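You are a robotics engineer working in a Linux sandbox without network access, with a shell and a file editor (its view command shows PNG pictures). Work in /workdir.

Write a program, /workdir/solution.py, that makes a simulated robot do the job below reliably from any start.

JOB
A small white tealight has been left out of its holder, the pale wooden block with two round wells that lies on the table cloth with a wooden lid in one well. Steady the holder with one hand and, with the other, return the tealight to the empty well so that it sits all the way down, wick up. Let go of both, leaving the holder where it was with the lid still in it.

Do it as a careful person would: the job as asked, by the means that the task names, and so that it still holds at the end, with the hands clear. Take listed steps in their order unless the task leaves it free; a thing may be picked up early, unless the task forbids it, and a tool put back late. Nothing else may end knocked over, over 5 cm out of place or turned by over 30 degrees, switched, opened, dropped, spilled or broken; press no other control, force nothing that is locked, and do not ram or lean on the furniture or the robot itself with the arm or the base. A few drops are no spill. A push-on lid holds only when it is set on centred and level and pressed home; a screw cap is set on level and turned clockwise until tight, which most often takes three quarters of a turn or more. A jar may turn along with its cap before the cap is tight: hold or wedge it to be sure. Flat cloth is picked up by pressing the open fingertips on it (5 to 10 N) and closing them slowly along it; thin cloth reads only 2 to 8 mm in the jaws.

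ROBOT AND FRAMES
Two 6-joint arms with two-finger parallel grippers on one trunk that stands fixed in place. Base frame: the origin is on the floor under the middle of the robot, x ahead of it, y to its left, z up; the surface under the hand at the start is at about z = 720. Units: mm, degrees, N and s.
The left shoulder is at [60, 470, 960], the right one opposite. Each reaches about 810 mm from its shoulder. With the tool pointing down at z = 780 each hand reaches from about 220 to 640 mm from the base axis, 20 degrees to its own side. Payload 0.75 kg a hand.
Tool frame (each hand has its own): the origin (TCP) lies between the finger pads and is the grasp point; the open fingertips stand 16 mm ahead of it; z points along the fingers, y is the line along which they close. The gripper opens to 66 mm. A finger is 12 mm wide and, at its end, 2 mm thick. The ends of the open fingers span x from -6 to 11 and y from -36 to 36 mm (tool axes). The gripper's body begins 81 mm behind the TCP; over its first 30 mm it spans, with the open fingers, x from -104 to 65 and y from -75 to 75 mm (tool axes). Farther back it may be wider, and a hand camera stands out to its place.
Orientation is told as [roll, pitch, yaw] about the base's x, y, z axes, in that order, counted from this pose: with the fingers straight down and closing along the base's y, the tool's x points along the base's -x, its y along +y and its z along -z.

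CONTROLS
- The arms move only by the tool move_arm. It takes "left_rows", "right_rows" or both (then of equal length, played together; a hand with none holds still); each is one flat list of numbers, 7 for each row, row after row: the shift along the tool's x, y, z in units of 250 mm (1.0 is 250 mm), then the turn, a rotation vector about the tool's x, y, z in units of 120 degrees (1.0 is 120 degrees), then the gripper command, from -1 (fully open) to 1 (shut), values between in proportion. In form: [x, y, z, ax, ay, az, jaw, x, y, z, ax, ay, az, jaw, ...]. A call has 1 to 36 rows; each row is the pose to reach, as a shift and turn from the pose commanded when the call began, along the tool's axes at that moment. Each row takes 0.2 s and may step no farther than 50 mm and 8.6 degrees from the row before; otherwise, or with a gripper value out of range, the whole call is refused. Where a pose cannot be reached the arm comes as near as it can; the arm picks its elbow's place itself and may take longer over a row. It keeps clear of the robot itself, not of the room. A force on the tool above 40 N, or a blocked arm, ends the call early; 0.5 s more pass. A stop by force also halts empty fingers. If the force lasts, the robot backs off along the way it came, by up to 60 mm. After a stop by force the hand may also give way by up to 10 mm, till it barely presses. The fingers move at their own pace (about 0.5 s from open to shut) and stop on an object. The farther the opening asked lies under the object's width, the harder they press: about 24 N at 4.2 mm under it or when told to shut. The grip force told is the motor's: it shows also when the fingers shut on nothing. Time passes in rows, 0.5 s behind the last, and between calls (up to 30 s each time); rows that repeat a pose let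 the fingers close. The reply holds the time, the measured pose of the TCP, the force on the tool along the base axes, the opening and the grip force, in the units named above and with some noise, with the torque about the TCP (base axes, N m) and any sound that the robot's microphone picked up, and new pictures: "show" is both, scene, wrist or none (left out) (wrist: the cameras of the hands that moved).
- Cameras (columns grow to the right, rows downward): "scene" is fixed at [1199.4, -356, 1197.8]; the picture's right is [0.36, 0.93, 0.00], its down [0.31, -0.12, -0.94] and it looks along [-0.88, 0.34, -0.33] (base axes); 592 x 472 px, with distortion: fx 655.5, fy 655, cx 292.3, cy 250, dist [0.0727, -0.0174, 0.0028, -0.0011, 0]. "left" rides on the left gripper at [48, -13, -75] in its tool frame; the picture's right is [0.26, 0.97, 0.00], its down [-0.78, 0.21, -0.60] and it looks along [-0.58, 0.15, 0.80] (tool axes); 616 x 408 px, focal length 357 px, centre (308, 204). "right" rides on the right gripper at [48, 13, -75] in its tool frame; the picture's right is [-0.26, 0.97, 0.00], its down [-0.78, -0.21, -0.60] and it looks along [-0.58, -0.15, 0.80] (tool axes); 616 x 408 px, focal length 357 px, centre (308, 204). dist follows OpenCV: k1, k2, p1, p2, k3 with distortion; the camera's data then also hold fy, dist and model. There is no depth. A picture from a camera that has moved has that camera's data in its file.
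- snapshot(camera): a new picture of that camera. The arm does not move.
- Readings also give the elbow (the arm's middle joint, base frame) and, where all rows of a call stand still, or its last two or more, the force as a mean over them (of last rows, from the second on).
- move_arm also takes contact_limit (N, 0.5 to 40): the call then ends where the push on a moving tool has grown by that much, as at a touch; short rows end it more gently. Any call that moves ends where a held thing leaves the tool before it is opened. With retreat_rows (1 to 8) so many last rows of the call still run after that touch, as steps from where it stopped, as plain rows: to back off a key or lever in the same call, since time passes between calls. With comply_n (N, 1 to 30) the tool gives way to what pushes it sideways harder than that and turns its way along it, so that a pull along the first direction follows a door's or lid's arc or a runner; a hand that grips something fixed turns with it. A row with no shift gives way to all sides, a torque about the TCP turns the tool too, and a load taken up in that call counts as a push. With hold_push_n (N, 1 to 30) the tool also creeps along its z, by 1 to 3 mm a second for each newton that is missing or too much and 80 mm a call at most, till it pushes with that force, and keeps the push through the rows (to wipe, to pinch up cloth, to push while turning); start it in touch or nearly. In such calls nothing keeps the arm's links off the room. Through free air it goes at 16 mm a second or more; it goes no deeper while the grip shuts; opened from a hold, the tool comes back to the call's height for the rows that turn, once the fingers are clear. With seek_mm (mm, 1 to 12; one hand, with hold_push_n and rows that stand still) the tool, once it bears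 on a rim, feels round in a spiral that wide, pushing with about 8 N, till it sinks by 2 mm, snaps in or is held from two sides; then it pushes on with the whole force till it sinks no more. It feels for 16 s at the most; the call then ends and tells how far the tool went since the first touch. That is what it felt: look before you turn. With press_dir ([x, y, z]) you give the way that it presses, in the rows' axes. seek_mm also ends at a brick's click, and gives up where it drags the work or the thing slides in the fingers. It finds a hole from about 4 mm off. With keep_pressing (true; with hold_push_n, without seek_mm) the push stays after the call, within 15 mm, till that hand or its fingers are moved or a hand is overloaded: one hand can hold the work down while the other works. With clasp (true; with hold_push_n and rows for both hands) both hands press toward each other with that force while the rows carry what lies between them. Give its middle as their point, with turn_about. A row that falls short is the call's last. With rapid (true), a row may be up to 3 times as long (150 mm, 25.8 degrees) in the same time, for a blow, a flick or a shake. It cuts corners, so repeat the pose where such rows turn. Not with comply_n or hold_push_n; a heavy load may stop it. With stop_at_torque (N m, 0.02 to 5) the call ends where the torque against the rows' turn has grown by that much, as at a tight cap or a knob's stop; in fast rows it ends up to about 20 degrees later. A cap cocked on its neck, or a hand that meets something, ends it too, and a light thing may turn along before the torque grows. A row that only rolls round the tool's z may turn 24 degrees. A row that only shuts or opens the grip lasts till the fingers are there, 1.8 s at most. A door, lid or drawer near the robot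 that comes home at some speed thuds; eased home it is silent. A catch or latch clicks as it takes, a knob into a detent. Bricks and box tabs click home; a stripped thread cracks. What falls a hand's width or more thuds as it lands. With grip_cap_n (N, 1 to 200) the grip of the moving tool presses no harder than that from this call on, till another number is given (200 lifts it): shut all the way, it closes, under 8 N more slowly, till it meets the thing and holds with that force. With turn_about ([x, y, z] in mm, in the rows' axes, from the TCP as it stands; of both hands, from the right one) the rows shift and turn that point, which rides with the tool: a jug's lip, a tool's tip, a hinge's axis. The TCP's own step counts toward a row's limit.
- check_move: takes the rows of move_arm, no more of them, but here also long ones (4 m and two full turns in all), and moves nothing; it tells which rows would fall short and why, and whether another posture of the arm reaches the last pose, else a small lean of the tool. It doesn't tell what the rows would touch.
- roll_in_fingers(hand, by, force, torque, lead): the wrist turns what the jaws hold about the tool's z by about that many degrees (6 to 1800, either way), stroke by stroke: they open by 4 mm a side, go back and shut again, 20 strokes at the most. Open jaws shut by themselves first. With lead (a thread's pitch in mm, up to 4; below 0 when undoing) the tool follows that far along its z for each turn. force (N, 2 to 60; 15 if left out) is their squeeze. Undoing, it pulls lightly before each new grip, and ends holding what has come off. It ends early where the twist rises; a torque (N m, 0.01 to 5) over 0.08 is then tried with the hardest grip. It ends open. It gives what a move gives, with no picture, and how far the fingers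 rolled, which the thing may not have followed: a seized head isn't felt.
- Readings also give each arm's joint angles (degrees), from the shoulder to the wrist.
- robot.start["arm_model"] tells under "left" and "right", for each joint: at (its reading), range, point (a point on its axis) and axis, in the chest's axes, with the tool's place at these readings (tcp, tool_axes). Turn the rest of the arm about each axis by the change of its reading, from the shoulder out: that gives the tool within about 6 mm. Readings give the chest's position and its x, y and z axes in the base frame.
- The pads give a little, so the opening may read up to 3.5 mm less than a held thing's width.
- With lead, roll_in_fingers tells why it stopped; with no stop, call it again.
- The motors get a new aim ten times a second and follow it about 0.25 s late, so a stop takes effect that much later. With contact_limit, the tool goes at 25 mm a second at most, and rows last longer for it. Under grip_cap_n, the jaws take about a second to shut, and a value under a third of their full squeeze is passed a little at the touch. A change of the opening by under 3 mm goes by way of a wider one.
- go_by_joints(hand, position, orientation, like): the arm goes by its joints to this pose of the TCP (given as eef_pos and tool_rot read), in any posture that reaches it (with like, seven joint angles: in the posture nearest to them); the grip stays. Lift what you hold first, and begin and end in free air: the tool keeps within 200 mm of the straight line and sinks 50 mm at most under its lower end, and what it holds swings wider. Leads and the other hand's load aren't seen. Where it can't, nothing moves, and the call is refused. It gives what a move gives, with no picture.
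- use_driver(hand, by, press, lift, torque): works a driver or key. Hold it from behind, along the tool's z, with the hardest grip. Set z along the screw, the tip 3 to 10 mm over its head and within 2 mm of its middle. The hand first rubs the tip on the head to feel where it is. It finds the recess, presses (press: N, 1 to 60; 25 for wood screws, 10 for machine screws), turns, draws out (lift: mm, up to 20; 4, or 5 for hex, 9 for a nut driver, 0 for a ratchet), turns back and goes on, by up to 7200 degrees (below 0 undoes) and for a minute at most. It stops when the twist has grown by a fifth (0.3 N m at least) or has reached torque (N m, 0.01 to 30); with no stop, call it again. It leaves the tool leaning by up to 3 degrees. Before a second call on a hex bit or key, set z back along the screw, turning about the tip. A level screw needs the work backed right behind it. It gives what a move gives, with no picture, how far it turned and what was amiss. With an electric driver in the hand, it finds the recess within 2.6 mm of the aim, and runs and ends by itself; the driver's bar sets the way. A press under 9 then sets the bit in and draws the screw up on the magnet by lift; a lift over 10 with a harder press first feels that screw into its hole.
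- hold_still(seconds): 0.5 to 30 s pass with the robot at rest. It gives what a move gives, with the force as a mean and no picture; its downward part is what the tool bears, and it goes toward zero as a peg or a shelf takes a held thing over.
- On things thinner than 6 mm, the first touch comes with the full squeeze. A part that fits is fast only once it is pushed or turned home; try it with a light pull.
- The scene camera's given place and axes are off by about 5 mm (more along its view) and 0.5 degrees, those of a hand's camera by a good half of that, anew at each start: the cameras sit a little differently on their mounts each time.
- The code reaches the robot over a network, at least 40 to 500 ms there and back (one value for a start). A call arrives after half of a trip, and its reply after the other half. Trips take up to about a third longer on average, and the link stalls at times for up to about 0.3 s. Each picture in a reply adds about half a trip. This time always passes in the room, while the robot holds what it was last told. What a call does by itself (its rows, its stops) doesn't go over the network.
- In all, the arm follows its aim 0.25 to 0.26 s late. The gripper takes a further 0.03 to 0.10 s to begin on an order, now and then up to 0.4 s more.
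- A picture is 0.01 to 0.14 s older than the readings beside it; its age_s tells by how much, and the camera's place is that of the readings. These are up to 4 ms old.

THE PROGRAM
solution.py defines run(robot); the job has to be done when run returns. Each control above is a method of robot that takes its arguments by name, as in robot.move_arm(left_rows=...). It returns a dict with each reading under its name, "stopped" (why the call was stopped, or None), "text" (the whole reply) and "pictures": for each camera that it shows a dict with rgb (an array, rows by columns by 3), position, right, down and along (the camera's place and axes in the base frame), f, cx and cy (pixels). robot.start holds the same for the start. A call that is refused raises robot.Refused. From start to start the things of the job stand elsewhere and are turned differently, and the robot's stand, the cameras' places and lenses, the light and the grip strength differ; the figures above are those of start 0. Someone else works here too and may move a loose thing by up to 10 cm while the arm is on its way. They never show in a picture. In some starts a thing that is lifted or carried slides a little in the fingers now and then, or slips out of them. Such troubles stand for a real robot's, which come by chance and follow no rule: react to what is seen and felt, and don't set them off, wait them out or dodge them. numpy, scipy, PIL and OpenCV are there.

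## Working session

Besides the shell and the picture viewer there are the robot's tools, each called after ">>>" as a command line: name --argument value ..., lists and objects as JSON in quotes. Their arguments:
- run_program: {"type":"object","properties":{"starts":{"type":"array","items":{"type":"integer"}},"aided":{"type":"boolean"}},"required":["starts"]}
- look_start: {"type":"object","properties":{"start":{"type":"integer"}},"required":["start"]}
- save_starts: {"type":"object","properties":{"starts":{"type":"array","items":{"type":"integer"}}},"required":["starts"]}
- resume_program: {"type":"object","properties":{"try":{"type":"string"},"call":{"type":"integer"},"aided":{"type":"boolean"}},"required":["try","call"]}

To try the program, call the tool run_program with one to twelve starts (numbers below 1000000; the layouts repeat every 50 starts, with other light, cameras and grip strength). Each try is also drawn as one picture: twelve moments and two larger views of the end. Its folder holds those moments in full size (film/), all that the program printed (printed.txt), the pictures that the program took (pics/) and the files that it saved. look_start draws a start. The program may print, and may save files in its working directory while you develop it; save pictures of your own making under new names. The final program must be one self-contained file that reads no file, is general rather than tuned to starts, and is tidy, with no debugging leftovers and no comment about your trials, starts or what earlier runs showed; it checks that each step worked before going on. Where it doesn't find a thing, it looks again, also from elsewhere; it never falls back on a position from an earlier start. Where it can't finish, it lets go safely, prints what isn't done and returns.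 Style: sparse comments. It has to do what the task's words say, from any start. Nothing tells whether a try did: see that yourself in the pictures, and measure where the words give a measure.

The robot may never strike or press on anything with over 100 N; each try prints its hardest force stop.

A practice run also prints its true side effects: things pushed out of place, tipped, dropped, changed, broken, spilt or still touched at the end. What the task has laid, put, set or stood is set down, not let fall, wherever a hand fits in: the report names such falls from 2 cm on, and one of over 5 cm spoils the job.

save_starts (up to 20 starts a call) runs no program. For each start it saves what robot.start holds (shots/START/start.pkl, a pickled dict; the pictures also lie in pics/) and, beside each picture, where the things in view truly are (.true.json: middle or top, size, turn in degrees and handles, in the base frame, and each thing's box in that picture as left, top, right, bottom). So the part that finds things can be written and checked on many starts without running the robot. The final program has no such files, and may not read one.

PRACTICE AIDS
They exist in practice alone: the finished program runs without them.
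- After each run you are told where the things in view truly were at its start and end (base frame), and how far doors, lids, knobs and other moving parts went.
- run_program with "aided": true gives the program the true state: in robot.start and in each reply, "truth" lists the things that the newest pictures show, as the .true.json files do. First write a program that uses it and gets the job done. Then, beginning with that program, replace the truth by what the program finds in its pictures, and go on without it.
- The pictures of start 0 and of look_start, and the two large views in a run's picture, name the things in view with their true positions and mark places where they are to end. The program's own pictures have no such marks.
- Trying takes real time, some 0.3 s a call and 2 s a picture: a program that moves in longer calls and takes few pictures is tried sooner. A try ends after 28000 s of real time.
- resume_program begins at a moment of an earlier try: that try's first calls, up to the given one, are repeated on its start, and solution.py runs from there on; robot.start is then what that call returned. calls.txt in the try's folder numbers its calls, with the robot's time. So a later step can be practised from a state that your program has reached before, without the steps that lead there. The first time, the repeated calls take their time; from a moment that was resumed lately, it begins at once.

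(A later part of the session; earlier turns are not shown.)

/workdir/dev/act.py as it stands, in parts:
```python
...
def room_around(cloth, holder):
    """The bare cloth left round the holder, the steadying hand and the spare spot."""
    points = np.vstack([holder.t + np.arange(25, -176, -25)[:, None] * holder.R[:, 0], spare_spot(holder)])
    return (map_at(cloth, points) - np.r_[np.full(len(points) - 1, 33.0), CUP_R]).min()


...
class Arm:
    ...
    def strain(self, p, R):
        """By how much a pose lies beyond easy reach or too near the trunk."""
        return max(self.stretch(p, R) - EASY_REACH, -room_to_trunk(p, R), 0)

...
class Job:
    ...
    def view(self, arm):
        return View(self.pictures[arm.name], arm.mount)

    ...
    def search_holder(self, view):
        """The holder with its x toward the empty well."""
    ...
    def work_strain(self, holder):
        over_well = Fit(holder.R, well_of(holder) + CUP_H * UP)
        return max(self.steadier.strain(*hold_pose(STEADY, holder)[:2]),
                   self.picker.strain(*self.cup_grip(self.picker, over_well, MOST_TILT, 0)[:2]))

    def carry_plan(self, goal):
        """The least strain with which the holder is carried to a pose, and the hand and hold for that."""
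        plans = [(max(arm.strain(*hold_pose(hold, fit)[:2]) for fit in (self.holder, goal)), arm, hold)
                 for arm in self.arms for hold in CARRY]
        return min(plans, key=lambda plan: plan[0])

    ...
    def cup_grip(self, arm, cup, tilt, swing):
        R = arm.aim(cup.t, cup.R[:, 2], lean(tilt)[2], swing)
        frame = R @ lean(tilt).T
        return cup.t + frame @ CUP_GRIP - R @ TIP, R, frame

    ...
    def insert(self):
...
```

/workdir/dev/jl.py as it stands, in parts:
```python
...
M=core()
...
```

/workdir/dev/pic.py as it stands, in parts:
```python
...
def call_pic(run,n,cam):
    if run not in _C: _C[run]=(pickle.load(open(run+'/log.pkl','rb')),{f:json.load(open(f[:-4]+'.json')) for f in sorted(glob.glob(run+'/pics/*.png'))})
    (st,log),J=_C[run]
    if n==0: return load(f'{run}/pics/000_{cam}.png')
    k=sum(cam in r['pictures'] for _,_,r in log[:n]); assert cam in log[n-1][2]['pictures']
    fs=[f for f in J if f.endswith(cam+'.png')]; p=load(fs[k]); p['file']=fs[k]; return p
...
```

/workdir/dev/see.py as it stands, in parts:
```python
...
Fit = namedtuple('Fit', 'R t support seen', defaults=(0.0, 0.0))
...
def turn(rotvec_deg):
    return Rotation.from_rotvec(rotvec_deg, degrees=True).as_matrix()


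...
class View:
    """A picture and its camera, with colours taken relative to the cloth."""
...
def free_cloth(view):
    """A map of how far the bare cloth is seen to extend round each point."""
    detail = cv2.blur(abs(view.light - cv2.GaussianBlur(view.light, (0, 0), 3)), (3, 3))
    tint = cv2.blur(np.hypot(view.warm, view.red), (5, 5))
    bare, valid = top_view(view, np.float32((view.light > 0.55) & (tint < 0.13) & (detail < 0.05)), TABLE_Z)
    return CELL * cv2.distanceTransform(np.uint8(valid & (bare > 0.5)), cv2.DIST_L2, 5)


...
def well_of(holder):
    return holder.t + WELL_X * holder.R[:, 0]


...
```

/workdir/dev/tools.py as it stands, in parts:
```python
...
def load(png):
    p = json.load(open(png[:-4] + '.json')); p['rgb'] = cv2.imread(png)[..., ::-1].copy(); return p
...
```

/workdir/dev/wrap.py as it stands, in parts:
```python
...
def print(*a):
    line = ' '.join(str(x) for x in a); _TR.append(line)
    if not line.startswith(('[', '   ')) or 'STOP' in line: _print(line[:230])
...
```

```bash
cd /workdir && sed -n 420,800p dev/act.py; cat dev/wrap.py
```

```text
    def carry_plan(self, goal):
        """The least strain with which the holder is carried to a pose, and the hand and hold for that."""
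        plans = [(max(arm.strain(*hold_pose(hold, fit)[:2]) for fit in (self.holder, goal)), arm, hold)
                 for arm in self.arms for hold in CARRY]
        return min(plans, key=lambda plan: plan[0])

    def find_work_place(self):
        """A pose on bare cloth in which both hands reach the holder."""
        arm = self.steadier
        places = [Fit(turn(-90 * arm.side * UP), np.array([x, y, TABLE_Z + BLOCK[2]]))
                  for x in range(340, 481, 10) for y in range(-160, 161, 10)]
        places = [fit for fit in places if self.work_strain(fit) < 5 and self.carry_plan(fit)[0] < 20]
        self.go_home(self.picker)
        for x in (400, 450, 350):
            self.go(arm, *arm.overlook(x, 330, 90), look=True)
            room = partial(room_around, free_cloth(self.view(arm)))
            if free := [fit for fit in places if room(fit) > 0]:
                return max(free, key=lambda fit: min(room(fit), 30) - self.carry_plan(fit)[0] / 2)
        raise Setback('there is no free place where both hands reach the holder')

    def stand_holder(self):
        arm, self.lifter = self.lifter, None
        try:
            for height in (4, -1.5):
                if arm.width > BLOCK[1] - 8:
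                    self.go(arm, np.r_[arm.p[:2], self.landing_z + height], arm.R, step=5)
        finally:
            self.release(arm, OPEN)

    def move_holder(self, goal, height):
        """Carries the holder to a pose, at that height over the cloth."""
        _, arm, hold = self.carry_plan(goal)
        self.let_go_of_holder()
        for other in self.arms:
            if other is not arm:
                self.go_home(other)
        start = self.grip_holder(arm, hold)
        own = self.own_place = self.own_place or start
        goal = Fit(own.R @ turn(turn_of(own.R.T @ goal.R) * UP), np.r_[goal.t[:2], own.t[2]])
        R, t = arm.R.T @ start.R, (start.t - arm.p) @ arm.R
        self.lifter, self.landing_z = arm, (goal.t - goal.R @ R.T @ t)[2]
        for share in (0, 0, 1 / 3, 2 / 3, 1):
            axes = turn(share * turn_of(goal.R @ start.R.T)) @ start.R @ R.T
            self.go(arm, start.t + share * (goal.t - start.t) + height * UP - axes @ t, axes, step=12)
            if arm.width < BLOCK[1] - 8:
                raise Setback('the holder has slipped out')
        self.stand_holder()
        self.parting_view = self.fresh_view(arm.name, arm.mount)
        fit = follow_holder(self.parting_view, Fit(arm.R @ R, arm.p + arm.R @ t))
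        self.go(arm, arm.p + goal.R @ hold.back, arm.R, step=10)
        self.go_home(arm)
        if fit is None:
            raise Setback('the holder cannot be made out where it was put')
        self.holder, self.axis, self.holder_by, self.holder_lost = fit, fit.R[:, 0], {}, False

    # The tealight

    def cup_grip(self, arm, cup, tilt, swing):
        R = arm.aim(cup.t, cup.R[:, 2], lean(tilt)[2], swing)
        frame = R @ lean(tilt).T
        return cup.t + frame @ CUP_GRIP - R @ TIP, R, frame

    def grips(self, arm, cup):
        """Every grip of this hand that is in reach, with what speaks against it."""
        holder = self.holder_by[self.picker]
        over_well = Fit(holder.R, well_of(holder) + CUP_H * UP)
        for tilt in (7, 15, 23, *range(31, 54, 2)):
            later = arm.stretch(*self.cup_grip(arm, over_well, tilt, 0)[:2])
            for swing in range(-75, 76, 15):
                p, R, frame = self.cup_grip(arm, cup, tilt, swing)
                stretch, room = arm.stretch(p, R), room_to_trunk(p, R)
                if stretch > FULL_REACH or room < 0:
                    continue
                direct = arm is self.picker and LEAST_TILT <= tilt <= MOST_TILT and max(stretch, later) < LONG_REACH
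                sight = holder_distance(holder, np.linspace(cup.t - 10 * frame[:, 0], p + R @ EYE, 20)).min()
                cost = (abs(swing) / 30 + abs(tilt - LEAST_TILT) / 15 + (0 if direct else 3.5) + max(-sight, 0) / 3
                        + max(stretch - EASY_REACH, direct * later - EASY_REACH, 0) / 15 + max(15 - room, 0) / 8
                        + sum(0.5 + 0.7 * (grip.swing == swing) for grip in self.failed_grips if grip.arm is arm))
                for opening in (58, 48):
                    fingers, body = (holder_distance(holder, part @ R.T + p).min() for part in hand_outline(opening))
                    tight = max(8 - fingers, 0) / 2 + 1.5 * max(2 - fingers, 0) + (58 - opening) / 20
                    if body > 5:
                        yield Grip(cost + tight, arm, direct, tilt, swing, opening)

    def plan_grip(self, cup):
        grips = [grip for arm in self.arms for grip in self.grips(arm, cup)]
        if not grips:
            raise Setback('the tealight is out of reach')
        return min(grips, key=lambda grip: grip.cost)

    def height_of(self, cup):
        """The height above the table of what the tealight stands on."""
        return BLOCK[2] if cup.t[2] > self.holder_by[self.picker].t[2] else 0.0

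    def make_way(self, cup, margin):
        """Lets go of the holder where that hand would hinder the other."""
        if (cup.t - well_of(self.holder_by[self.picker])) @ self.axis < -margin:
            self.let_go_of_holder()

    def sight_cup(self, arm):
        cup, self.cup = self.cup, None
        ground = TABLE_Z + self.height_of(cup)
        for _ in range(4):
            self.make_way(cup, 20)
            guess, cup = cup, self.sight(arm, cup.t, lambda view: search_cup(view, ground))
            if cup is None:
                break
            if np.linalg.norm(cup.t - guess.t) < 40:
                self.cup = cup
                return cup
            self.failed_grips = []
        raise Setback('the tealight is not where it was seen')

    def pick_up(self, cup, grip):
        def follow(view, fit):
            fit = fit_model(view, cup_edges, fit.R, fit.t, stiffness(5, 1, 20), slide=20)
            return fit if cup_quality(view, fit) > 0.45 else None

        arm = grip.arm
        arm.opening = grip.opening
        cup = self.close_in(arm, cup, lambda fit: self.cup_grip(arm, fit, grip.tilt, grip.swing), follow,
                            [(-32, 0, 42), (-12, 0, 20), (-3, 0, 7)], (2.5, 4, 2), 'tealight')
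        self.set_jaws(arm, 0, look=True)
        if abs(arm.width - 2 * CUP_R + 1) > 3:
            raise Setback('the fingers missed the tealight')
        self.failed_grips = []
        self.carrier, self.in_hand = arm, Fit(arm.R.T @ cup.R, (cup.t - arm.p) @ arm.R)
        self.table_z = cup.t[2] - CUP_H - self.height_of(cup)
        self.see_in_hand()
        height = arm.p[2] + BLOCK[2] + 16 - self.height_of(cup)
        for _ in range(3):
            self.go(arm, np.r_[arm.p[:2], height], arm.R, step=10, look=True)
            self.see_in_hand()
            if arm.p[2] > height - 5:
                return
        raise Setback('the tealight does not lift')

    def lose_cup(self):
        self.cup, self.carrier = Fit(np.eye(3), np.r_[self.carrier.p[:2], TABLE_Z + CUP_H]), None

    def see_in_hand(self):
        """Measures anew how the tealight sits in the fingers."""
        arm = self.carrier
        if arm.width < 2 * CUP_R - 8:
            self.lose_cup()
            raise Setback('the tealight has slipped out')
        view, R, t = self.view(arm), arm.R @ self.in_hand.R, arm.p + arm.R @ self.in_hand.t
        cup = fit_model(view, cup_edges, R, t, stiffness(3, 3, 20), slide=8)
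        if cup.support < 0.8:
            others = [fit_model(view, cup_edges, turn(pitch * arm.R[:, 1]) @ R, t, stiffness(6, 6, 20), slide=36)
                      for pitch in (0, -12, 12)]
            best = best_of(others)
            cup = best if best.support > cup.support + 0.1 else cup
        if cup.support < 0.5:
            raise Setback('the tealight cannot be made out in the fingers')
        self.in_hand = Fit(arm.R.T @ cup.R, (cup.t - arm.p) @ arm.R)
        return view, cup

    def carry_pose(self, foot, axis):
        """The hand's pose that puts the tealight's foot at a point and its wick along an axis."""
        arm, axis_in_tool = self.carrier, self.in_hand.R[:, 2]
        R = arm.aim(foot, axis, axis_in_tool)
        if np.linalg.norm(turn_of(R @ arm.R.T)) < 1.3:
            R = arm.R
        return foot - R @ (self.in_hand.t - CUP_H * axis_in_tool), R

    def check_grip(self):
        axis = self.in_hand.R[:, 2]
        below_fingers = (TIP - self.in_hand.t) @ axis + CUP_H
        tilt = np.degrees(np.arctan2(-axis[0], -axis[2]))
        if not (LEAST_TILT - 6 < tilt < MOST_TILT + 6 and abs(axis[1]) < 0.15 and below_fingers > 5):
            raise Setback('the tealight sits badly in the fingers')

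    def set_down(self):
        """Stands the tealight on the cloth beside the holder."""
        arm = self.carrier
        holder = self.holder_by.get(arm, self.holder)
        up, axis = holder.R[:, 2], self.in_hand.R[:, 2]
        spot = np.r_[spare_spot(holder)[:2], self.table_z]
        tilt = np.clip(np.degrees(np.arctan2(-axis[0], -axis[2])), LEAST_TILT if self.steadying else 5, 53)
        R = arm.aim(spot, up, lean(tilt)[2])
        middle = R @ (self.in_hand.t - CUP_H / 2 * axis)
        lowest = (np.vstack([cup_outline(self.in_hand), TIP]) @ R.T @ up).min()
        p = spot - middle + (middle @ up - lowest) * up
        self.go(arm, np.r_[arm.p[:2], max(arm.p[2], self.table_z + BLOCK[2] + 40)], arm.R, step=10)
        for height, step in ((BLOCK[2] + 15, 20), (8, 10), (-1, 3)):
            self.go(arm, p + height * up, R, step=step)
        self.carrier = None
        self.release(arm, 56)
        self.cup = Fit(np.eye(3), spot + CUP_H * UP)
        self.rise(arm, 70)
        if arm is self.steadier:
            self.go_home(arm)

    def fetch_cup(self):
        """Ends with the tealight in the picker; from an awkward place it is first moved to a handier one."""
        for _ in range(3):
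            self.cup = self.cup or self.find(search_cup, 'tealight')
            cup = self.sight_cup(self.picker)
            grip = self.plan_grip(cup)
            self.failed_grips.append(grip)
            self.make_way(cup, 8 if grip.direct else -np.inf)
            if grip.arm is self.steadier:
                self.go_home(self.picker)
                seen, cup = cup, self.sight_cup(grip.arm)
                if np.linalg.norm(cup.t - seen.t) > 40:
                    self.go_home(grip.arm)
                    continue
            self.pick_up(cup, grip)
            if grip.direct:
                return
            self.set_down()
        raise Setback('the tealight does not come within reach')

    def bring_over_well(self, offset, step=2.0):
        """Moves the tealight's foot to an offset from the well's mouth; returns where it then is, and its tilt."""
        arm = self.picker

        def well_frame(holder):
            side = unit(np.cross(holder.R[:, 2], arm.outward(holder.t)))
            return np.c_[np.cross(side, holder.R[:, 2]), side, holder.R[:, 2]]

        holder = self.holder_by[arm]
        self.check_grip()
        self.go(arm, *self.carry_pose(well_of(holder) + well_frame(holder) @ offset, holder.R[:, 2]), step, look=True)
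        view, cup = self.see_in_hand()
        holder = fit_model(view.without(cup_outline(cup)), holder_edges, holder.R, holder.t, stiffness(3, 0.5, 0.5),
                           slide=14)
        if holder.support < 0.55:
            raise Setback('the well cannot be made out past the tealight')
        self.holder_by[arm] = holder
        foot = (cup.t - CUP_H * cup.R[:, 2] - well_of(holder)) @ well_frame(holder)
        return foot, angle_between(cup.R[:, 2], holder.R[:, 2])

    def enter_well(self):
        """One glide into the well; true if the tealight then hangs upright inside it."""
        for offset in GLIDE[1:]:
            foot, _ = self.bring_over_well(offset)
        for _ in range(3):
            if -2 < foot[0] < 0.3 and abs(foot[1]) < 0.7:
                break
            foot, _ = self.bring_over_well(GLIDE[-1])
        depth = 2.0
        for _ in range(4):
            foot, tilt = self.bring_over_well((-0.3, 0, -depth), 1.5)
            if foot[2] < -4 or tilt > 4 or (foot[2] > -1 and np.hypot(*foot[:2]) > 1):
                break
            depth = 6.0 if foot[2] < -1 else 2.5
        return foot[2] < -4 and tilt < 4

    def insert(self):
        arm = self.picker
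        for _ in range(6):
            for _ in range(3):
                if self.bring_over_well(GLIDE[0], 15)[0][2] > GLIDE[1][2] + 2:
                    break
            if self.enter_well():
                self.carrier = None
                self.release(arm, 50)
                self.rise(arm, 25, 8)
                return
            self.rise(arm, 14, 4)
        raise Setback('the tealight does not go into the well')

    def level_cup(self, cup):
        """Rocks a cocked tealight level with the shut fingertips, so that it sinks into the well."""
        arm, holder = self.picker, self.holder_by[self.picker]
        up, R = holder.R[:, 2], arm.R
        hinge, tilt = unit(np.cross(up, cup.R[:, 2])), angle_between(up, cup.R[:, 2])
        spot = 13 * np.cross(up, hinge) + CUP_H / 2 * up
        path = [(tilt, 16), (tilt, 4), (tilt * 2 / 3, 0), (tilt / 3, 0), (0, 0), (0, -5), (0, -9)]
        self.set_jaws(arm, 0)
        for angle, clear in path:
            tip = well_of(holder) + 3 * up + turn(angle * hinge) @ (spot + clear * up)
            self.go(arm, tip - R @ TIP, R, step=8 if clear > 10 else 2.5)
        self.rise(arm, 30, 8)

    # The whole job

    def put_back(self, view, holder):
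        """One go at seating the tealight, from what this view of the holder shows."""
        if not is_bare(view, holder):
            cup = search_cup(view, holder.t[2])
            if cup and abs((cup.t - holder.t) @ holder.R[:, 2] - CUP_H) < 6:
                self.cup = cup
            elif cup := search_cocked(view, holder):
                return self.level_cup(cup)
        self.fetch_cup()
        if not self.steadying:
            self.go(self.picker, *self.carry_pose(holder.t + holder.R @ [110, 0, 16], holder.R[:, 2]), step=15)
            self.steady_holder()
        self.insert()

    def free_hands(self):
        """Sets down what is still carried and lifts the idle hands clear."""
        if self.lifter:
            self.stand_holder()
        if self.carrier and self.carrier.width > 2 * CUP_R - 8:
            self.set_down()
        self.carrier = None
        for arm in self.arms:
            if arm.p[2] < TABLE_Z + 85 and not (arm is self.steadier and self.steadying):
                self.set_jaws(arm, max(arm.opening, 56))
                self.rise(arm, TABLE_Z + 100 - arm.p[2])

    def persist(self, step, rounds):
        """Repeats a step while it meets a setback or asks for another round; returns the trouble if it never ends."""
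        trouble = 'it does not stay so'
        for _ in range(rounds):
            try:
                self.free_hands()
                if not step():
                    return None
            except Setback as setback:
                trouble = str(setback)
                print('Looking again:', trouble)
        return trouble

    def bring_within_reach(self):
        self.locate_holder()
        if self.work_strain(self.holder) > 40:
            self.move_holder(self.find_work_place(), HIGH_CARRY)

    def seat_cup(self):
        """Asks for another round till the tealight is seen seated in the released holder."""
        self.locate_holder()
        view, holder = self.inspect_holder()
        if not is_seated(view, holder):
            self.put_back(view, holder)
        elif self.steadying:
            self.let_go_of_holder()
        else:
            return False
        return True

    def return_holder(self, height):
        self.locate_holder()
        self.move_holder(self.own_place, height)
        if fault := misplacement(self.holder, self.own_place):
            raise Setback(fault)

    def work(self):
        """Returns what is not done."""
        self.persist(self.calibrate, 1)
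        unseated, misplaced = self.persist(self.bring_within_reach, 6), None
        if not unseated:
            self.persist(self.steady_holder, 1)
            unseated = self.persist(self.seat_cup, MOST_TRIES)
        if self.own_place:
            misplaced = self.persist(partial(self.return_holder, HIGH_CARRY if unseated else LOW_CARRY), 6)
            if not (unseated or misplaced or is_seated(self.parting_view, self.holder)):
                unseated = 'it has shifted on the way back'
        elif self.picker in self.holder_by:
            misplaced = misplacement(self.holder_by[self.picker], self.holder_origin)
        return [f'{what} ({why})' for what, why in (('the tealight is not seen seated', unseated),
                                                    ('the holder is not at its place', misplaced)) if why]

    def withdraw(self):
        for step in (self.free_hands, self.let_go_of_holder, *(partial(self.go_home, arm) for arm in self.arms)):
            try:
                step()
            except Setback as setback:
                print('While letting go:', setback)


def run(robot):
    job = Job(robot)
    try:
        faults = job.work()
    finally:
        job.withdraw()
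    print(f'Not done: {"; ".join(faults)}.' if faults else 'The tealight sits in its well.')


# ---- dev wrapper
import pickle as _pk, traceback as _tb, time as _time
np.set_printoptions(precision=1, suppress=True, linewidth=200)
_LOG = []; _TR = []; _print = print
def print(*a):
    line = ' '.join(str(x) for x in a); _TR.append(line)
    if not line.startswith(('[', '   ')) or 'STOP' in line: _print(line[:230])
class _Rec:
    def __init__(s, robot):
        s.r = robot; s.start = robot.start; s.Refused = robot.Refused; s.n = 0
    def __getattr__(s, name):
        def call(**kw):
            r = getattr(s.r, name)(**kw); s.n += 1
            slim = dict(r); slim['pictures'] = {k: {a: b for a, b in p.items() if a != 'rgb'} for k, p in r['pictures'].items()}
            _LOG.append((name, kw, slim))
            if r.get('stopped'): print('   STOP', s.n, r['stopped'])
            t = r.get('truth')
            if t:
                o = [(x['name'][:3], x['centre'], x['tilt']) for x in t if x['name'] in ('tealight', 'wooden holder block')]
                if o != getattr(s, 'o', None): print('      truth', s.n, o)
                s.o = o
            return r
        return call
def _spy(cls, name, fmt):
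    f = getattr(cls, name)
    def g(self, *a, **k):
        r = f(self, *a, **k); print(f'[{self.robot.n}] {name}', fmt(self, r, *a, **k)); return r
    setattr(cls, name, g)
def _f(x): return None if x is None else f'{x.t} ax {x.R[:2, 2] * 57.3} {x.support:.2f}/{x.seen:.2f}'
_spy(Job, 'go', lambda s, r, arm, p, R, *a, **k: f'{arm.name} {p} miss {arm.p - p} {turn_of(arm.R @ R.T)} q5 {arm.q[4]:.0f}')
_spy(Job, 'set_jaws', lambda s, r, arm, w, **k: f'{arm.name} {w} -> {arm.width}')
_spy(Job, 'see_in_hand', lambda s, r: f'{_f(s.in_hand)} sup {r[1].support:.2f} w {s.carrier.width}')
_spy(Job, 'bring_over_well', lambda s, r, *a, **k: f'{a} FOOT {r[0]} tilt {r[1]:.1f} H {_f(s.holder_by[s.picker])}')
_spy(Job, 'inspect_holder', lambda s, r: _f(r[1]))
_spy(Job, 'search_holder', lambda s, r, v: _f(r))
_spy(Job, 'sight_cup', lambda s, r, *a: _f(r))
_spy(Job, 'close_in', lambda s, r, *a: _f(r))
_spy(Job, 'find', lambda s, r, *a: f'{a[1]} {_f(r)}')
_spy(Job, 'enter_well', lambda s, r: r)
_spy(Job, 'plan_grip', lambda s, r, *a: (round(float(r.cost), 1), r.arm.name, bool(r.direct), r[3:]))
_spy(Job, 'level_cup', lambda s, r, c: _f(c))
_spy(Job, 'find_work_place', lambda s, r: f'{r.t} {s.carry_plan(r)[0]:.0f}')
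_spy(Job, 'move_holder', lambda s, r, *g: f'{_f(s.holder)} own {_f(s.own_place)}')
_seated = is_seated
def is_seated(view, holder):
    up = holder.R[:, 2]; seat = well_of(holder) - (WELL_DEPTH - CUP_H) * up
    fit = fit_model(view, sunk_cup_edges, holder.R, seat, stiffness((1, 1, 6), 2, 20), reaches=(10, 7, 5, 3, 2, 2))
    r = _seated(view, holder); print('   seated', r, (fit.t - seat) @ holder.R, f'{fit.support:.2f}', np.array(wick_contrast(view, fit)) * 100); return r
_run = run
def run(robot):
    rec = _Rec(robot)
    try: _run(rec)
    except Exception: _tb.print_exc(); print(_tb.format_exc())
    finally:
        st = dict(robot.start); st['pictures'] = {k: {a: b for a, b in p.items() if a != 'rgb'} for k, p in st['pictures'].items()}
        _pk.dump((st, _LOG), open('log.pkl', 'wb')); open('trace.txt', 'w').write('\n'.join(_TR) + '\n')
```

```bash
cd /workdir && ls; ls runs 2>/dev/null | tail -30; cat dev/feet.sh dev/hand.sh dev/t22.py dev/pic.py
```

```text
dev
lst.py
pics
runs
shots
solution.py
start0
023_start41
023_start42
023_start43
025_start37
026_start44
026_start45
026_start46
026_start47
026_start48
026_start49
027_start37
028_start37
030_start37
030_start737
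030_start87
031_start137
031_start187
031_start537
031_start587
031_start637
031_start687
031_start787
031_start837
031_start887
032_start137
032_start537
032_start637
032_start787
032_start837
032_start887
for d in "$@"; do echo $d; grep -E "FOOT|enter_well|Looking|STOP" $d/trace.txt | sed -E 's/\] bring_over_well .*FOOT//; s/ H .*//; s/tilt/t/' | cut -c1-70 | tr '\n' ' ' | tr -s ' ' | sed 's/enter_well \(True\|False\)/\1\n/g'; echo; done
for d in "$@"; do echo -n "${d#runs/}: "; grep see_in_hand $d/trace.txt | python3 -c "
import sys,re,numpy as np
last=None
for l in sys.stdin:
    m=re.match(r'\[(\d+)\] see_in_hand \[(.*?)\] ax \[(.*?)\].*sup (\S+) w (\S+)',l); v=np.array((m[2]+' '+m[3]).split(),float)
    if last is None or abs(v-last)[:3].max()>1.3 or abs(v-last)[3:].max()>2 or float(m[4])<.75: print(m[1],v,m[4],m[5],end=' | ')
    last=v
print()"; done
import pickle,sys,numpy as np
np.set_printoptions(precision=1,suppress=True,linewidth=200)
run,a,b=sys.argv[1],int(sys.argv[2]),int(sys.argv[3])
st,log=pickle.load(open(f'runs/{run}/log.pkl','rb')); z=None
for n,(fn,kw,r) in enumerate(log,1):
    if a<=n<=b and 'right_eef_pos' in r:
        p=np.array(r['right_eef_pos']); h=[(x['centre'],x['tilt']) for x in r.get('truth',[]) if x['name']=='wooden holder block']
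        print(n,p,'dz %.1f'%(0 if z is None else p[2]-z),np.array(r['right_tool_rot']),'F',np.array(r['right_contact_force']),'w',r['right_gripper_width'],h,(r['stopped'] or '')[:20]); z=p[2]
import sys; sys.path.insert(0,'dev')
from jl import *
_C={}
def call_pic(run,n,cam):
    if run not in _C: _C[run]=(pickle.load(open(run+'/log.pkl','rb')),{f:json.load(open(f[:-4]+'.json')) for f in sorted(glob.glob(run+'/pics/*.png'))})
    (st,log),J=_C[run]
    if n==0: return load(f'{run}/pics/000_{cam}.png')
    k=sum(cam in r['pictures'] for _,_,r in log[:n]); assert cam in log[n-1][2]['pictures']
    fs=[f for f in J if f.endswith(cam+'.png')]; p=load(fs[k]); p['file']=fs[k]; return p
def mount(run,cam):
    call_pic(run,0,cam); st=_C[run][0][0]; A=M.Arm(cam,st); return M.fit_mount(call_pic(run,0,cam),A.p,A.R)[:2]
def view(run,n,cam='left'): return M.View(call_pic(run,n,cam),None if cam=='scene' else mount(run,cam))
def overlay(run,n,cam,fits,zoom=1):
    p=call_pic(run,n,cam); V=view(run,n,cam); im=cv2.resize(np.ascontiguousarray(p['rgb'][...,::-1]),None,fx=zoom,fy=zoom,interpolation=cv2.INTER_CUBIC)
    for model,f in fits:
        E=model(f.R.T@(V.C-f.t)); P,uv,nn=M.place_edges(V,E,f.R,f.t)
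        for u,s in zip(uv,V.sees(uv)): cv2.circle(im,tuple(np.round((u+.5)*zoom*8-4).astype(int)),8,(0,255,0) if s else (255,0,0),-1,cv2.LINE_AA,3)
    cv2.putText(im,f'{run[5:]} {n}',(4,14),0,.5,(255,0,255),1)
    return im
if __name__=='__main__':
    ims=[]
    for a in sys.argv[2:]:
        n,_,cam=a.partition(':'); im=overlay(sys.argv[1],int(n),cam or 'left',[]); ims.append(cv2.copyMakeBorder(im,0,max(0,480-im.shape[0]),0,max(0,640-im.shape[1]),0)[:480,:640])
    mont(ims,2)
```

```bash
cd /workdir && grep -n "move_holder\|find_work\|seated\|Looking\|set_jaws" runs/032_start887/trace.txt | cut -c1-200; tail -42 runs/032_start887/trace.txt | cut -c1-170
```

```text
6:[3] find_work_place [ 400.  -120.   753.8] 8
14:[8] set_jaws right 0 -> 44.4
30:[16] set_jaws right 66.0 -> 66.0
33:[19] move_holder [ 400.1 -118.2  749.7] ax [-0.8 -0.6] 0.62/0.65 own [ 226.1 -295.8  750.4] ax [-0.7 -1.8] 0.73/0.62
41:[24] set_jaws right 0 -> 44.4
47:   seated False [-0.2  0.4 -5.3] 0.04 [49.4 41.7]
49:[27] set_jaws right 66.0 -> 66.0
61:[35] set_jaws left 0 -> 36.5
77:[42] set_jaws right 0 -> 44.4
104:[49] set_jaws left 50 -> 49.4
107:[51] set_jaws left 56 -> 55.7
112:   seated True [-0.3 -0.   1.1] 1.00 [48.   1.4]
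114:[54] set_jaws right 66.0 -> 66.0
117:[57] set_jaws left 66.0 -> 65.5
121:   seated True [-0.2  0.1 -0.1] 0.68 [53.1  0.8]
122:[60] set_jaws left 66.0 -> 65.5
132:[67] set_jaws right 0 -> 44.4
146:[75] set_jaws right 66.0 -> 66.0
149:[78] move_holder [ 231.6 -288.2  750.6] ax [ 0.3 -1.6] 0.61/0.69 own [ 226.1 -295.8  750.4] ax [-0.7 -1.8] 0.73/0.62
150:   seated True [-0.  -0.1  2.2] 1.00 [47.3  0.9]
[53] go left [385.3 -72.7 799.3] miss [-1.4 -0.7  0.5] [-0.4  0.1 -0. ] q5 30
[53] inspect_holder [ 401.9 -120.2  753.1] ax [0.9 0.5] 0.83/0.85
   seated True [-0.3 -0.   1.1] 1.00 [48.   1.4]
      truth 54 [('woo', [401.0, -119.0, 736.0], 0), ('tea', [401.0, -97.0, 743.0], 0)]
[54] set_jaws right 66.0 -> 66.0
[55] go right [ 400.7 -179.9  792.9] miss [-0.2 -0.5 -1.9] [0.1 0.2 0. ] q5 47
[56] go right [ 398.8 -250.4  861.8] miss [0.2 0.5 0.6] [ 0.2  0.  -0. ] q5 54
[57] set_jaws left 66.0 -> 65.5
[58] go left [383.6 -74.2 820. ] miss [ 0.3  0.9 -0.9] [ 0.2 -0.1  0. ] q5 32
[59] go left [385.5 -71.6 798.9] miss [-0.4 -1.6  1.4] [-0.2  0.1 -0.1] q5 31
[59] inspect_holder [ 401.9 -120.9  752.9] ax [0.9 0.5] 0.92/0.88
   seated True [-0.2  0.1 -0.1] 0.68 [53.1  0.8]
[60] set_jaws left 66.0 -> 65.5
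[61] go left [385.1 -73.4 820. ] miss [ 0.1  1.3 -1.1] [ 0.2 -0.1  0. ] q5 33
[62] go left [353.4 120.  953.8] miss [-1.   0.2  0.6] [-0.2  0.2 -0.3] q5 79
[63] go right [ 399.3 -111.8  845. ] miss [ 1.4 -1.6  0.2] [-0.7 -0.5  0.1] q5 82
[63] search_holder [ 399.1 -114.3  749.9] ax [-0.3 -1.4] 0.93/1.00
[64] go right [398.4 -98.8 796.9] miss [-0.   1.8 -0.2] [ 0.4 -0.1 -0.2] q5 76
[65] go right [399.8 -92.2 764.9] miss [-0.3 -1.3 -1.1] [-0.  -0.  -0.1] q5 74
[66] go right [400.5 -88.7 743.9] miss [ 0.6 -1.4  0.1] [-0.3  0.1  0.1] q5 75
[66] close_in [ 401.1 -116.5  749.9] ax [-0.7  0.1] 0.71/0.66
      truth 67 [('woo', [402.0, -119.0, 737.0], 0), ('tea', [402.0, -98.0, 744.0], 0)]
[67] set_jaws right 0 -> 44.4
      truth 68 [('woo', [401.0, -121.0, 747.0], 0), ('tea', [401.0, -99.0, 754.0], 0)]
[68] go right [401.  -89.9 759.9] miss [-0.7 -1.3 -5.5] [-0.4  0.3 -0.1] q5 76
      truth 69 [('woo', [401.0, -121.0, 753.0], 0), ('tea', [401.0, -99.0, 760.0], 0)]
[69] go right [401.  -89.9 759.9] miss [-1.  -1.4 -0.1] [-0.4  0.3 -0.1] q5 77
      truth 70 [('woo', [348.0, -171.0, 737.0], 1), ('tea', [354.0, -150.0, 744.0], 1)]
[70] go right [ 349.5 -150.4  760.4] miss [2.3 2.1 3. ] [ 0.8 -0.4  0.1] q5 64
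      truth 71 [('woo', [289.0, -232.0, 737.0], 0), ('tea', [301.0, -213.0, 744.0], 0)]
[71] go right [ 297.5 -212.7  760.9] miss [0.9 1.5 2.1] [ 0.3 -0.5  0.5] q5 53
      truth 72 [('woo', [232.0, -290.0, 737.0], 1), ('tea', [248.0, -275.0, 744.0], 1)]
[72] go right [ 244.7 -276.6  761.3] miss [1.5 3.4 1.8] [ 0.6 -0.1 -0.2] q5 43
      truth 73 [('woo', [232.0, -289.0, 736.0], 0), ('tea', [248.0, -274.0, 743.0], 0)]
[73] go right [ 246.2 -273.2  749.3] miss [0.6 0.9 6. ] [ 0.3 -0.4 -0.4] q5 41
[74] go right [ 246.8 -272.3  743.8] miss [0.4 0.3 0.2] [ 0.  -0.1  0.1] q5 39
[75] set_jaws right 66.0 -> 66.0
[77] go right [ 231.9 -290.9  838.7] miss [-2.3 -2.4 -3.5] [-0.4  0.8 -0.1] q5 56
[78] go right [ 287.9 -345.5  957.1] miss [-1.4  0.   0. ] [0.5 0.2 0.3] q5 69
[78] move_holder [ 231.6 -288.2  750.6] ax [ 0.3 -1.6] 0.61/0.69 own [ 226.1 -295.8  750.4] ax [-0.7 -1.8] 0.73/0.62
   seated True [-0.  -0.1  2.2] 1.00 [47.3  0.9]
The tealight sits in its well.
```

```bash
cd /workdir && for r in 032_start137 032_start537 032_start637 032_start787 032_start837 032_start887 030_start37 030_start737 030_start87; do grep "find_work_place\|plan_grip" runs/$r/trace.txt | cut -c1-120 | tr '\n' ' '; echo; done; sh dev/feet.sh runs/032_start137 runs/032_start537 runs/032_start637 runs/032_start787 | cut -c1-330
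```

```text
[3] find_work_place [ 410.  -150.   753.8] 12 [27] plan_grip (1.6, 'left', True, (45, -15, 58)) 
[3] find_work_place [ 410.  -150.   753.8] 14 [27] plan_grip (1.5, 'left', True, (45, -15, 58)) 
[3] find_work_place [ 410.  -140.   753.8] 0 [27] plan_grip (1.3, 'left', True, (43, -15, 58)) 
[3] find_work_place [ 410.  -140.   753.8] 0 [27] plan_grip (1.3, 'left', True, (43, -15, 58)) 
[3] find_work_place [ 410.  -140.   753.8] 0 [27] plan_grip (1.2, 'left', True, (41, -15, 58)) 
[3] find_work_place [ 400.  -120.   753.8] 8 [30] plan_grip (0.8, 'left', True, (35, -15, 58)) 
[3] find_work_place [ 410.  -150.   753.8] 0 [26] plan_grip (1.0, 'left', True, (45, 0, 58)) [35] plan_grip (2.0, 'left', True, (45, -15, 58)) 
[3] find_work_place [ 410.  -140.   753.8] 0 [26] plan_grip (0.8, 'left', True, (43, 0, 58)) [35] plan_grip (1.8, 'left', True, (43, -15, 58)) 
[3] find_work_place [ 410.  -140.   753.8] 11 [26] plan_grip (0.8, 'left', True, (43, 0, 58)) [35] plan_grip (1.8, 'left', True, (43, -15, 58)) 
runs/032_start137
[34 [-10.8 4.8 13.6] t 1.1 [35 [-4.1 1.8 10.3] t 0.9 [36 [-3.2 0.4 4.7] t 0.9 [37 [-0.6 0.2 2.6] t 0.5 [38 [ 2.6 -0.5 1.6] t 1.3 [38] False
 [40 [-7.2 4.4 16.7] t 1.3 [41 [-4. 2.9 12.2] t 0.4 [42 [-4.5 0.1 1.6] t 0.2 [43 [-1.3 0. 1.7] t 1.3 [44 [ 0. -1.2 0.8] t 0.5 [44] False
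 [46 [-9. 2.7 18.6] t 1.5 [47 [-4.8 3.4 9. ] t 0.1 [48 [-1.9 0.4 4.7] t 0.4 [49 [-0.5 -0.1 2. ] t 1.3 [50 [1. 0.1 1. ] t 0.5 [51 [1. 0.2 0.7] t 1.1 [51] False
 [54 [-6.5 3.2 16.2] t 1.2 [55 [-7.4 2.9 7. ] t 0.7 [56 [0.5 1.7 7.4] t 1.3 [57 [-0. -0.5 4.1] t 0.4 [58 [-1.7 -0.9 -3.5] t 1.2 [59 [-1.2 -0.1 -6.2] t 0.6 [59] True
 
runs/032_start537
[34 [-7.5 6.3 16.1] t 0.4 [35 [-5.6 3.2 9.8] t 0.8 [36 [-3.1 0.7 3.1] t 0.9 [37 [-1. 0.5 3.2] t 0.9 [38 [-0.2 -0.3 1. ] t 1.1 [39 [ 0.1 -0.1 1. ] t 1.2 [40 [0.6 0.3 0.3] t 2.7 [41 [0.5 0.1 0.7] t 0.5 [41] False
 [44 [-7.6 1.1 16.8] t 2.0 [45 [-4.4 2.8 10.5] t 0.3 [46 [-3. 1.7 4.3] t 0.9 [47 [-0.4 -0.8 1.6] t 1.2 [48 [-1.6 -1. 0.8] t 0.4 [49 [-0.6 1. 0.1] t 0.4 [50 [-1.3 0.6 4.5] t 0.3 [51 [ 2.8 -0.5 1.5] t 0.7 [51] False
 [53 [-8.2 3.1 17.3] t 1.3 [54 [-4.1 3. 8.3] t 0.3 [55 [-2.6 1.5 4.9] t 1.3 [56 [-1.7 0.1 2.1] t 0.2 [57 [ 1.3 0.5 -2.7] t 0.7 [58 [-2.1 -1.1 -5.7] t 0.4 [58] True
 
runs/032_start637
[34 [-7.9 4.2 15. ] t 0.5 [35 [-5.1 3.2 10.1] t 0.6 [36 [-2.8 -0.6 5.2] t 0.8 [37 [-0.6 0.5 2.8] t 0.7 [38 [-0. 0.3 1. ] t 0.7 [39 [0.3 0.3 0.8] t 0.9 [40 [ 1.2 0.5 -0.5] t 4.9 [40] False
 [43 [-5.8 4.3 18. ] t 0.3 [44 [-4.7 2.6 8.1] t 0.8 [45 [-2.8 1.6 5.4] t 0.7 [46 [-1.2 -1.3 1.2] t 0.8 [47 [-0.6 -0.5 3.7] t 0.2 [48 [ 3.3 -0.1 1.3] t 1.1 [48] False
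 [50 [-8.4 2.9 18.2] t 0.5 [51 [-4. 2.8 10.5] t 0.9 [52 [-2.1 1.4 4.9] t 0.7 [53 [-1.3 1.3 0.9] t 0.8 [54 [ 0. -0.2 5.3] t 1.0 [55 [-2.2 -1.3 -4.5] t 0.5 [55] True
 
runs/032_start787
[34 [-10.9 5.9 14.9] t 1.0 [35 [-4.9 2.2 8.9] t 1.0 [36 [-1.1 -0.8 5.4] t 1.1 [37 [0.9 0.3 3.9] t 0.5 [38 [-1.7 0.1 1.1] t 0.9 [39 [-0.9 -1.1 -3. ] t 0.7 [40 [-1.4 0.4 -6.7] t 0.8 [40] True
 
```

```bash
cd /workdir && cp dev/act.py dev/act_032.py && cp dev/see.py dev/see_032.py && cat dev/jl.py && cat > dev/t23.py <<'EOF'
import sys; sys.path.insert(0,'dev')
from pic import *
np.set_printoptions(precision=0,suppress=True,linewidth=200)
for run in ('runs/032_start137','runs/032_start637','runs/032_start887'):
    st,log=pickle.load(open(run+'/log.pkl','rb'))
    st['pictures']={c:call_pic(run,0,c) for c in ('scene','left','right')}
    class R: start=st
    J=M.Job(R); J.holder=J.search_holder(M.View(st['pictures']['scene']))
    J.axis=J.holder.R[:,0]; J.steadier,J.picker=sorted(J.arms,key=lambda a:a.shoulder@J.axis)
    n=[i for i,(f,k,r) in enumerate(log,1) if 'right' in r['pictures']][0]
    cloth=M.free_cloth(view(run,n,'right'))
    print(run,J.holder.t,J.steadier.name,n)
    for y in range(-160,-50,10):
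        row=[]
        for x in range(360,441,10):
            f=M.Fit(M.turn(90*M.UP),np.array([x,y,753.8]))
            ow=M.Fit(f.R,M.well_of(f)+16*M.UP)
            row.append('%3.0f/%2.0f/%2.0f/%2.0f'%(min(M.room_around(cloth,f),99),J.work_strain(f),J.carry_plan(f)[0],J.picker.strain(*J.cup_grip(J.picker,ow,35,0)[:2])))
        print(y,' | '.join(row))
EOF
python3 dev/t23.py
```

```text
import sys; sys.path.insert(0,'dev'); sys.path.insert(0,'.')
from tools import *
import importlib.util
def core():
    src=open('dev/see.py').read()+open('dev/act.py').read(); import types; m=types.ModuleType('core'); exec(src,m.__dict__); return m
M=core()
def joint_log(run,name):
    st,log=pickle.load(open(run+'/log.pkl','rb')); A=M.Arm(name,st); p,R=A.p.copy(),A.R.copy(); out=[]; q0=A.q.copy()
    for n,(fn,kw,r) in enumerate(log,1):
        if name+'_eef_pos' not in r: continue
        moved=name+'_rows' in kw
        if moved:
            row=np.array(kw[name+'_rows'][-7:]); p,R=p+R@row[:3]*250,R@M.turn(row[3:6]*120)
        A.read(r); d=np.r_[p-A.p,M.turn_of(R@A.R.T)]
        e=np.linalg.solve(A.jacobian(A.q),d); e=np.linalg.solve(A.jacobian(A.q+e/2),d)
        tau=A.jacobian(A.q).T@np.r_[np.array(r[name+'_contact_force'])*1e-3,np.radians(r[name+'_ft_torque'])]*57.3
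        out.append(dict(n=n,moved=moved,q=A.q.copy(),dq=A.q-q0,e=e,d=d,tau=tau,F=np.array(r[name+'_contact_force']),stopped=r['stopped'],p=A.p.copy())); q0=A.q.copy()
    return out
if __name__=='__main__':
    np.set_printoptions(precision=2,suppress=True,linewidth=220,formatter={'float':lambda x:f'{x:6.2f}'})
    for o in joint_log(sys.argv[1],sys.argv[2]):
        if o['moved'] and int(sys.argv[3])<=o['n']<=int(sys.argv[4]): print(f"{o['n']:3d}",'dq',o['dq'],'e',o['e'],'tau',o['tau'])
runs/032_start137 [ 213. -302.  750.] right 3
-160 -19/ 0/13/11 | -12/ 0/13/15 |  -2/ 0/13/20 |   8/ 0/13/25 |  17/ 1/13/30 |  27/ 6/13/35 |  28/11/13/40 |  18/16/13/45 |   8/21/13/50
-150 -14/ 0/13/ 2 |  -8/ 0/13/ 7 |   1/ 0/13/11 |  10/ 0/13/16 |  20/ 0/13/21 |  30/ 0/13/26 |  28/ 2/13/31 |  18/ 8/13/36 |   8/13/13/42
-140 -12/ 0/13/ 0 |  -3/ 0/13/ 0 |   6/ 0/13/ 2 |  14/ 0/13/ 7 |  23/ 0/13/12 |  32/ 0/13/17 |  29/ 0/13/22 |  19/ 0/13/28 |   9/ 4/13/33
-130  -9/ 0/13/ 0 |  -0/ 0/13/ 0 |   9/ 0/13/ 0 |  19/ 0/13/ 0 |  28/ 0/13/ 4 |  36/ 0/13/ 9 |  28/ 0/13/14 |  17/ 0/13/19 |   8/ 0/19/25
-120  -7/ 0/13/ 0 |   3/ 0/13/ 0 |  12/ 0/13/ 0 |  20/ 0/13/ 0 |  27/ 0/13/ 0 |  35/ 0/13/ 0 |  29/ 0/14/ 5 |  19/ 0/20/11 |   9/ 0/27/16
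-110  -9/ 0/13/ 0 |  -0/ 0/13/ 0 |   6/ 0/13/ 0 |  13/ 0/13/ 0 |  21/ 0/13/ 0 |  28/ 0/15/ 0 |  24/ 0/21/ 0 |  17/ 0/28/ 3 |   8/ 0/34/ 8
-100 -14/ 0/13/ 0 |  -8/ 0/13/ 0 |  -1/ 0/13/ 0 |   7/ 0/13/ 0 |  14/ 0/17/ 0 |  21/ 0/23/ 0 |  16/ 0/29/ 0 |  10/ 0/35/ 0 |   3/ 0/42/ 0
-90 -19/ 0/13/ 0 | -15/ 0/13/ 0 |  -7/ 0/13/ 0 |  -0/ 0/19/ 0 |   7/ 0/25/ 0 |  15/ 0/31/ 0 |   9/ 0/37/ 0 |   2/ 0/43/ 0 |  -4/ 0/49/ 0
-80 -19/ 0/13/ 0 | -19/ 0/16/ 0 | -14/ 0/21/ 0 |  -7/ 0/27/ 0 |   1/ 0/33/ 0 |   8/ 0/39/ 0 |   2/ 0/45/ 0 |  -5/ 0/51/ 0 | -12/ 0/57/ 0
-70 -19/ 0/19/ 0 | -19/ 0/24/ 0 | -19/ 0/30/ 0 | -13/ 0/35/ 0 |  -6/ 0/41/ 0 |   1/ 0/47/ 0 |  -5/ 0/53/ 0 | -12/ 0/59/ 0 | -19/ 0/65/ 0
-60 -19/ 0/27/ 0 | -19/ 0/32/ 0 | -19/ 0/38/ 0 | -19/ 0/43/ 0 | -13/ 0/49/ 0 |  -6/ 0/55/ 0 | -12/ 0/61/ 0 | -19/ 0/67/ 0 | -26/ 0/73/ 0
runs/032_start637 [ 230. -296.  747.] right 3
-160 -19/ 0/ 0/11 | -11/ 0/ 0/16 |  -1/ 0/ 0/20 |   7/ 0/ 0/25 |  17/ 1/ 0/30 |  27/ 6/ 0/35 |  27/11/ 0/40 |  17/16/ 0/45 |   7/21/ 0/50
-150 -16/ 0/ 0/ 2 |  -8/ 0/ 0/ 7 |   1/ 0/ 0/11 |  11/ 0/ 0/16 |  21/ 0/ 0/21 |  29/ 0/ 0/26 |  26/ 3/ 0/31 |  16/ 8/ 0/36 |   6/13/ 4/42
-140  -9/ 0/ 0/ 0 |  -2/ 0/ 0/ 0 |   5/ 0/ 0/ 3 |  14/ 0/ 0/ 7 |  23/ 0/ 0/12 |  33/ 0/ 0/17 |  28/ 0/ 0/23 |  18/ 0/ 5/28 |   8/ 5/12/33
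-130  -1/ 0/ 0/ 0 |   5/ 0/ 0/ 0 |  12/ 0/ 0/ 0 |  19/ 0/ 0/ 0 |  27/ 0/ 0/ 4 |  36/ 0/ 0/ 9 |  26/ 0/ 6/14 |  16/ 0/12/19 |   6/ 0/19/25
-120   1/ 0/ 0/ 0 |   8/ 0/ 0/ 0 |  16/ 0/ 0/ 0 |  23/ 0/ 0/ 0 |  30/ 0/ 1/ 0 |  37/ 0/ 7/ 0 |  27/ 0/13/ 6 |  17/ 0/20/11 |   7/ 0/26/17
-110  -6/ 0/ 0/ 0 |   2/ 0/ 0/ 0 |   9/ 0/ 0/ 0 |  16/ 0/ 2/ 0 |  24/ 0/ 9/ 0 |  31/ 0/15/ 0 |  25/ 0/21/ 0 |  17/ 0/27/ 3 |   7/ 0/34/ 8
-100 -12/ 0/ 0/ 0 |  -5/ 0/ 0/ 0 |   2/ 0/ 5/ 0 |  10/ 0/10/ 0 |  17/ 0/16/ 0 |  24/ 0/23/ 0 |  18/ 0/29/ 0 |  11/ 0/35/ 0 |   4/ 0/41/ 0
-90 -18/ 0/ 2/ 0 | -12/ 0/ 7/ 0 |  -4/ 0/13/ 0 |   3/ 0/19/ 0 |  10/ 0/24/ 0 |  17/ 0/30/ 0 |  10/ 0/37/ 0 |   4/ 0/43/ 0 |  -3/ 0/49/ 0
-80 -19/ 0/10/ 0 | -18/ 0/15/ 0 | -11/ 0/21/ 0 |  -4/ 0/27/ 0 |   3/ 0/33/ 0 |  10/ 0/38/ 0 |   3/ 0/44/ 0 |  -4/ 0/51/ 0 | -10/ 0/57/ 0
-70 -19/ 0/18/ 0 | -19/ 0/24/ 0 | -18/ 0/29/ 0 | -11/ 0/35/ 0 |  -3/ 0/41/ 0 |   3/ 0/46/ 0 |  -4/ 0/52/ 0 | -11/ 0/59/ 0 | -18/ 0/60/ 0
-60 -19/ 0/27/ 0 | -19/ 0/32/ 0 | -19/ 0/38/ 0 | -17/ 0/43/ 0 | -10/ 0/49/ 0 |  -4/ 0/55/ 0 | -11/ 0/60/ 0 | -18/ 0/60/ 0 | -25/ 0/60/ 0
runs/032_start887 [ 218. -295.  748.] right 3
-160 -19/ 0/ 8/11 | -13/ 0/ 8/16 |  -4/ 0/ 8/20 |   6/ 0/ 8/25 |  16/ 1/ 8/30 |  26/ 6/ 8/35 |  28/11/ 8/40 |  18/16/ 8/45 |   8/22/ 8/50
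-150 -17/ 0/ 8/ 2 |  -9/ 0/ 8/ 7 |   0/ 0/ 8/11 |  10/ 0/ 8/16 |  18/ 0/ 8/21 |  28/ 0/ 8/26 |  26/ 3/ 8/31 |  16/ 8/ 8/36 |   6/13/ 8/42
-140 -11/ 0/ 8/ 0 |  -4/ 0/ 8/ 0 |   5/ 0/ 8/ 3 |  13/ 0/ 8/ 7 |  22/ 0/ 8/12 |  31/ 0/ 8/17 |  28/ 0/ 8/23 |  18/ 0/ 8/28 |   8/ 5/12/33
-130  -3/ 0/ 8/ 0 |   3/ 0/ 8/ 0 |  10/ 0/ 8/ 0 |  18/ 0/ 8/ 0 |  27/ 0/ 8/ 4 |  35/ 0/ 8/ 9 |  27/ 0/ 8/14 |  17/ 0/12/19 |   7/ 0/19/25
-120   1/ 0/ 8/ 0 |   9/ 0/ 8/ 0 |  17/ 0/ 8/ 0 |  24/ 0/ 8/ 0 |  31/ 0/ 8/ 0 |  37/ 0/ 8/ 0 |  27/ 0/13/ 6 |  17/ 0/20/11 |   7/ 0/26/17
-110  -5/ 0/ 8/ 0 |   3/ 0/ 8/ 0 |  11/ 0/ 8/ 0 |  17/ 0/ 8/ 0 |  25/ 0/ 9/ 0 |  32/ 0/15/ 0 |  27/ 0/21/ 0 |  18/ 0/27/ 3 |   8/ 0/34/ 8
-100 -11/ 0/ 8/ 0 |  -3/ 0/ 8/ 0 |   3/ 0/ 8/ 0 |  11/ 0/11/ 0 |  18/ 0/17/ 0 |  25/ 0/23/ 0 |  19/ 0/29/ 0 |  13/ 0/35/ 0 |   6/ 0/42/ 0
-90 -17/ 0/ 8/ 0 | -11/ 0/ 8/ 0 |  -3/ 0/13/ 0 |   4/ 0/19/ 0 |  11/ 0/25/ 0 |  18/ 0/31/ 0 |  12/ 0/37/ 0 |   5/ 0/43/ 0 |  -1/ 0/49/ 0
-80 -19/ 0/10/ 0 | -17/ 0/16/ 0 | -10/ 0/21/ 0 |  -3/ 0/27/ 0 |   4/ 0/33/ 0 |  11/ 0/39/ 0 |   5/ 0/45/ 0 |  -2/ 0/51/ 0 |  -9/ 0/57/ 0
-70 -19/ 0/19/ 0 | -19/ 0/24/ 0 | -17/ 0/29/ 0 | -10/ 0/35/ 0 |  -3/ 0/41/ 0 |   4/ 0/47/ 0 |  -2/ 0/53/ 0 |  -9/ 0/59/ 0 | -16/ 0/65/ 0
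-60 -19/ 0/27/ 0 | -19/ 0/32/ 0 | -19/ 0/38/ 0 | -16/ 0/43/ 0 |  -9/ 0/49/ 0 |  -3/ 0/55/ 0 | -10/ 0/61/ 0 | -16/ 0/67/ 0 | -23/ 0/72/ 0
```

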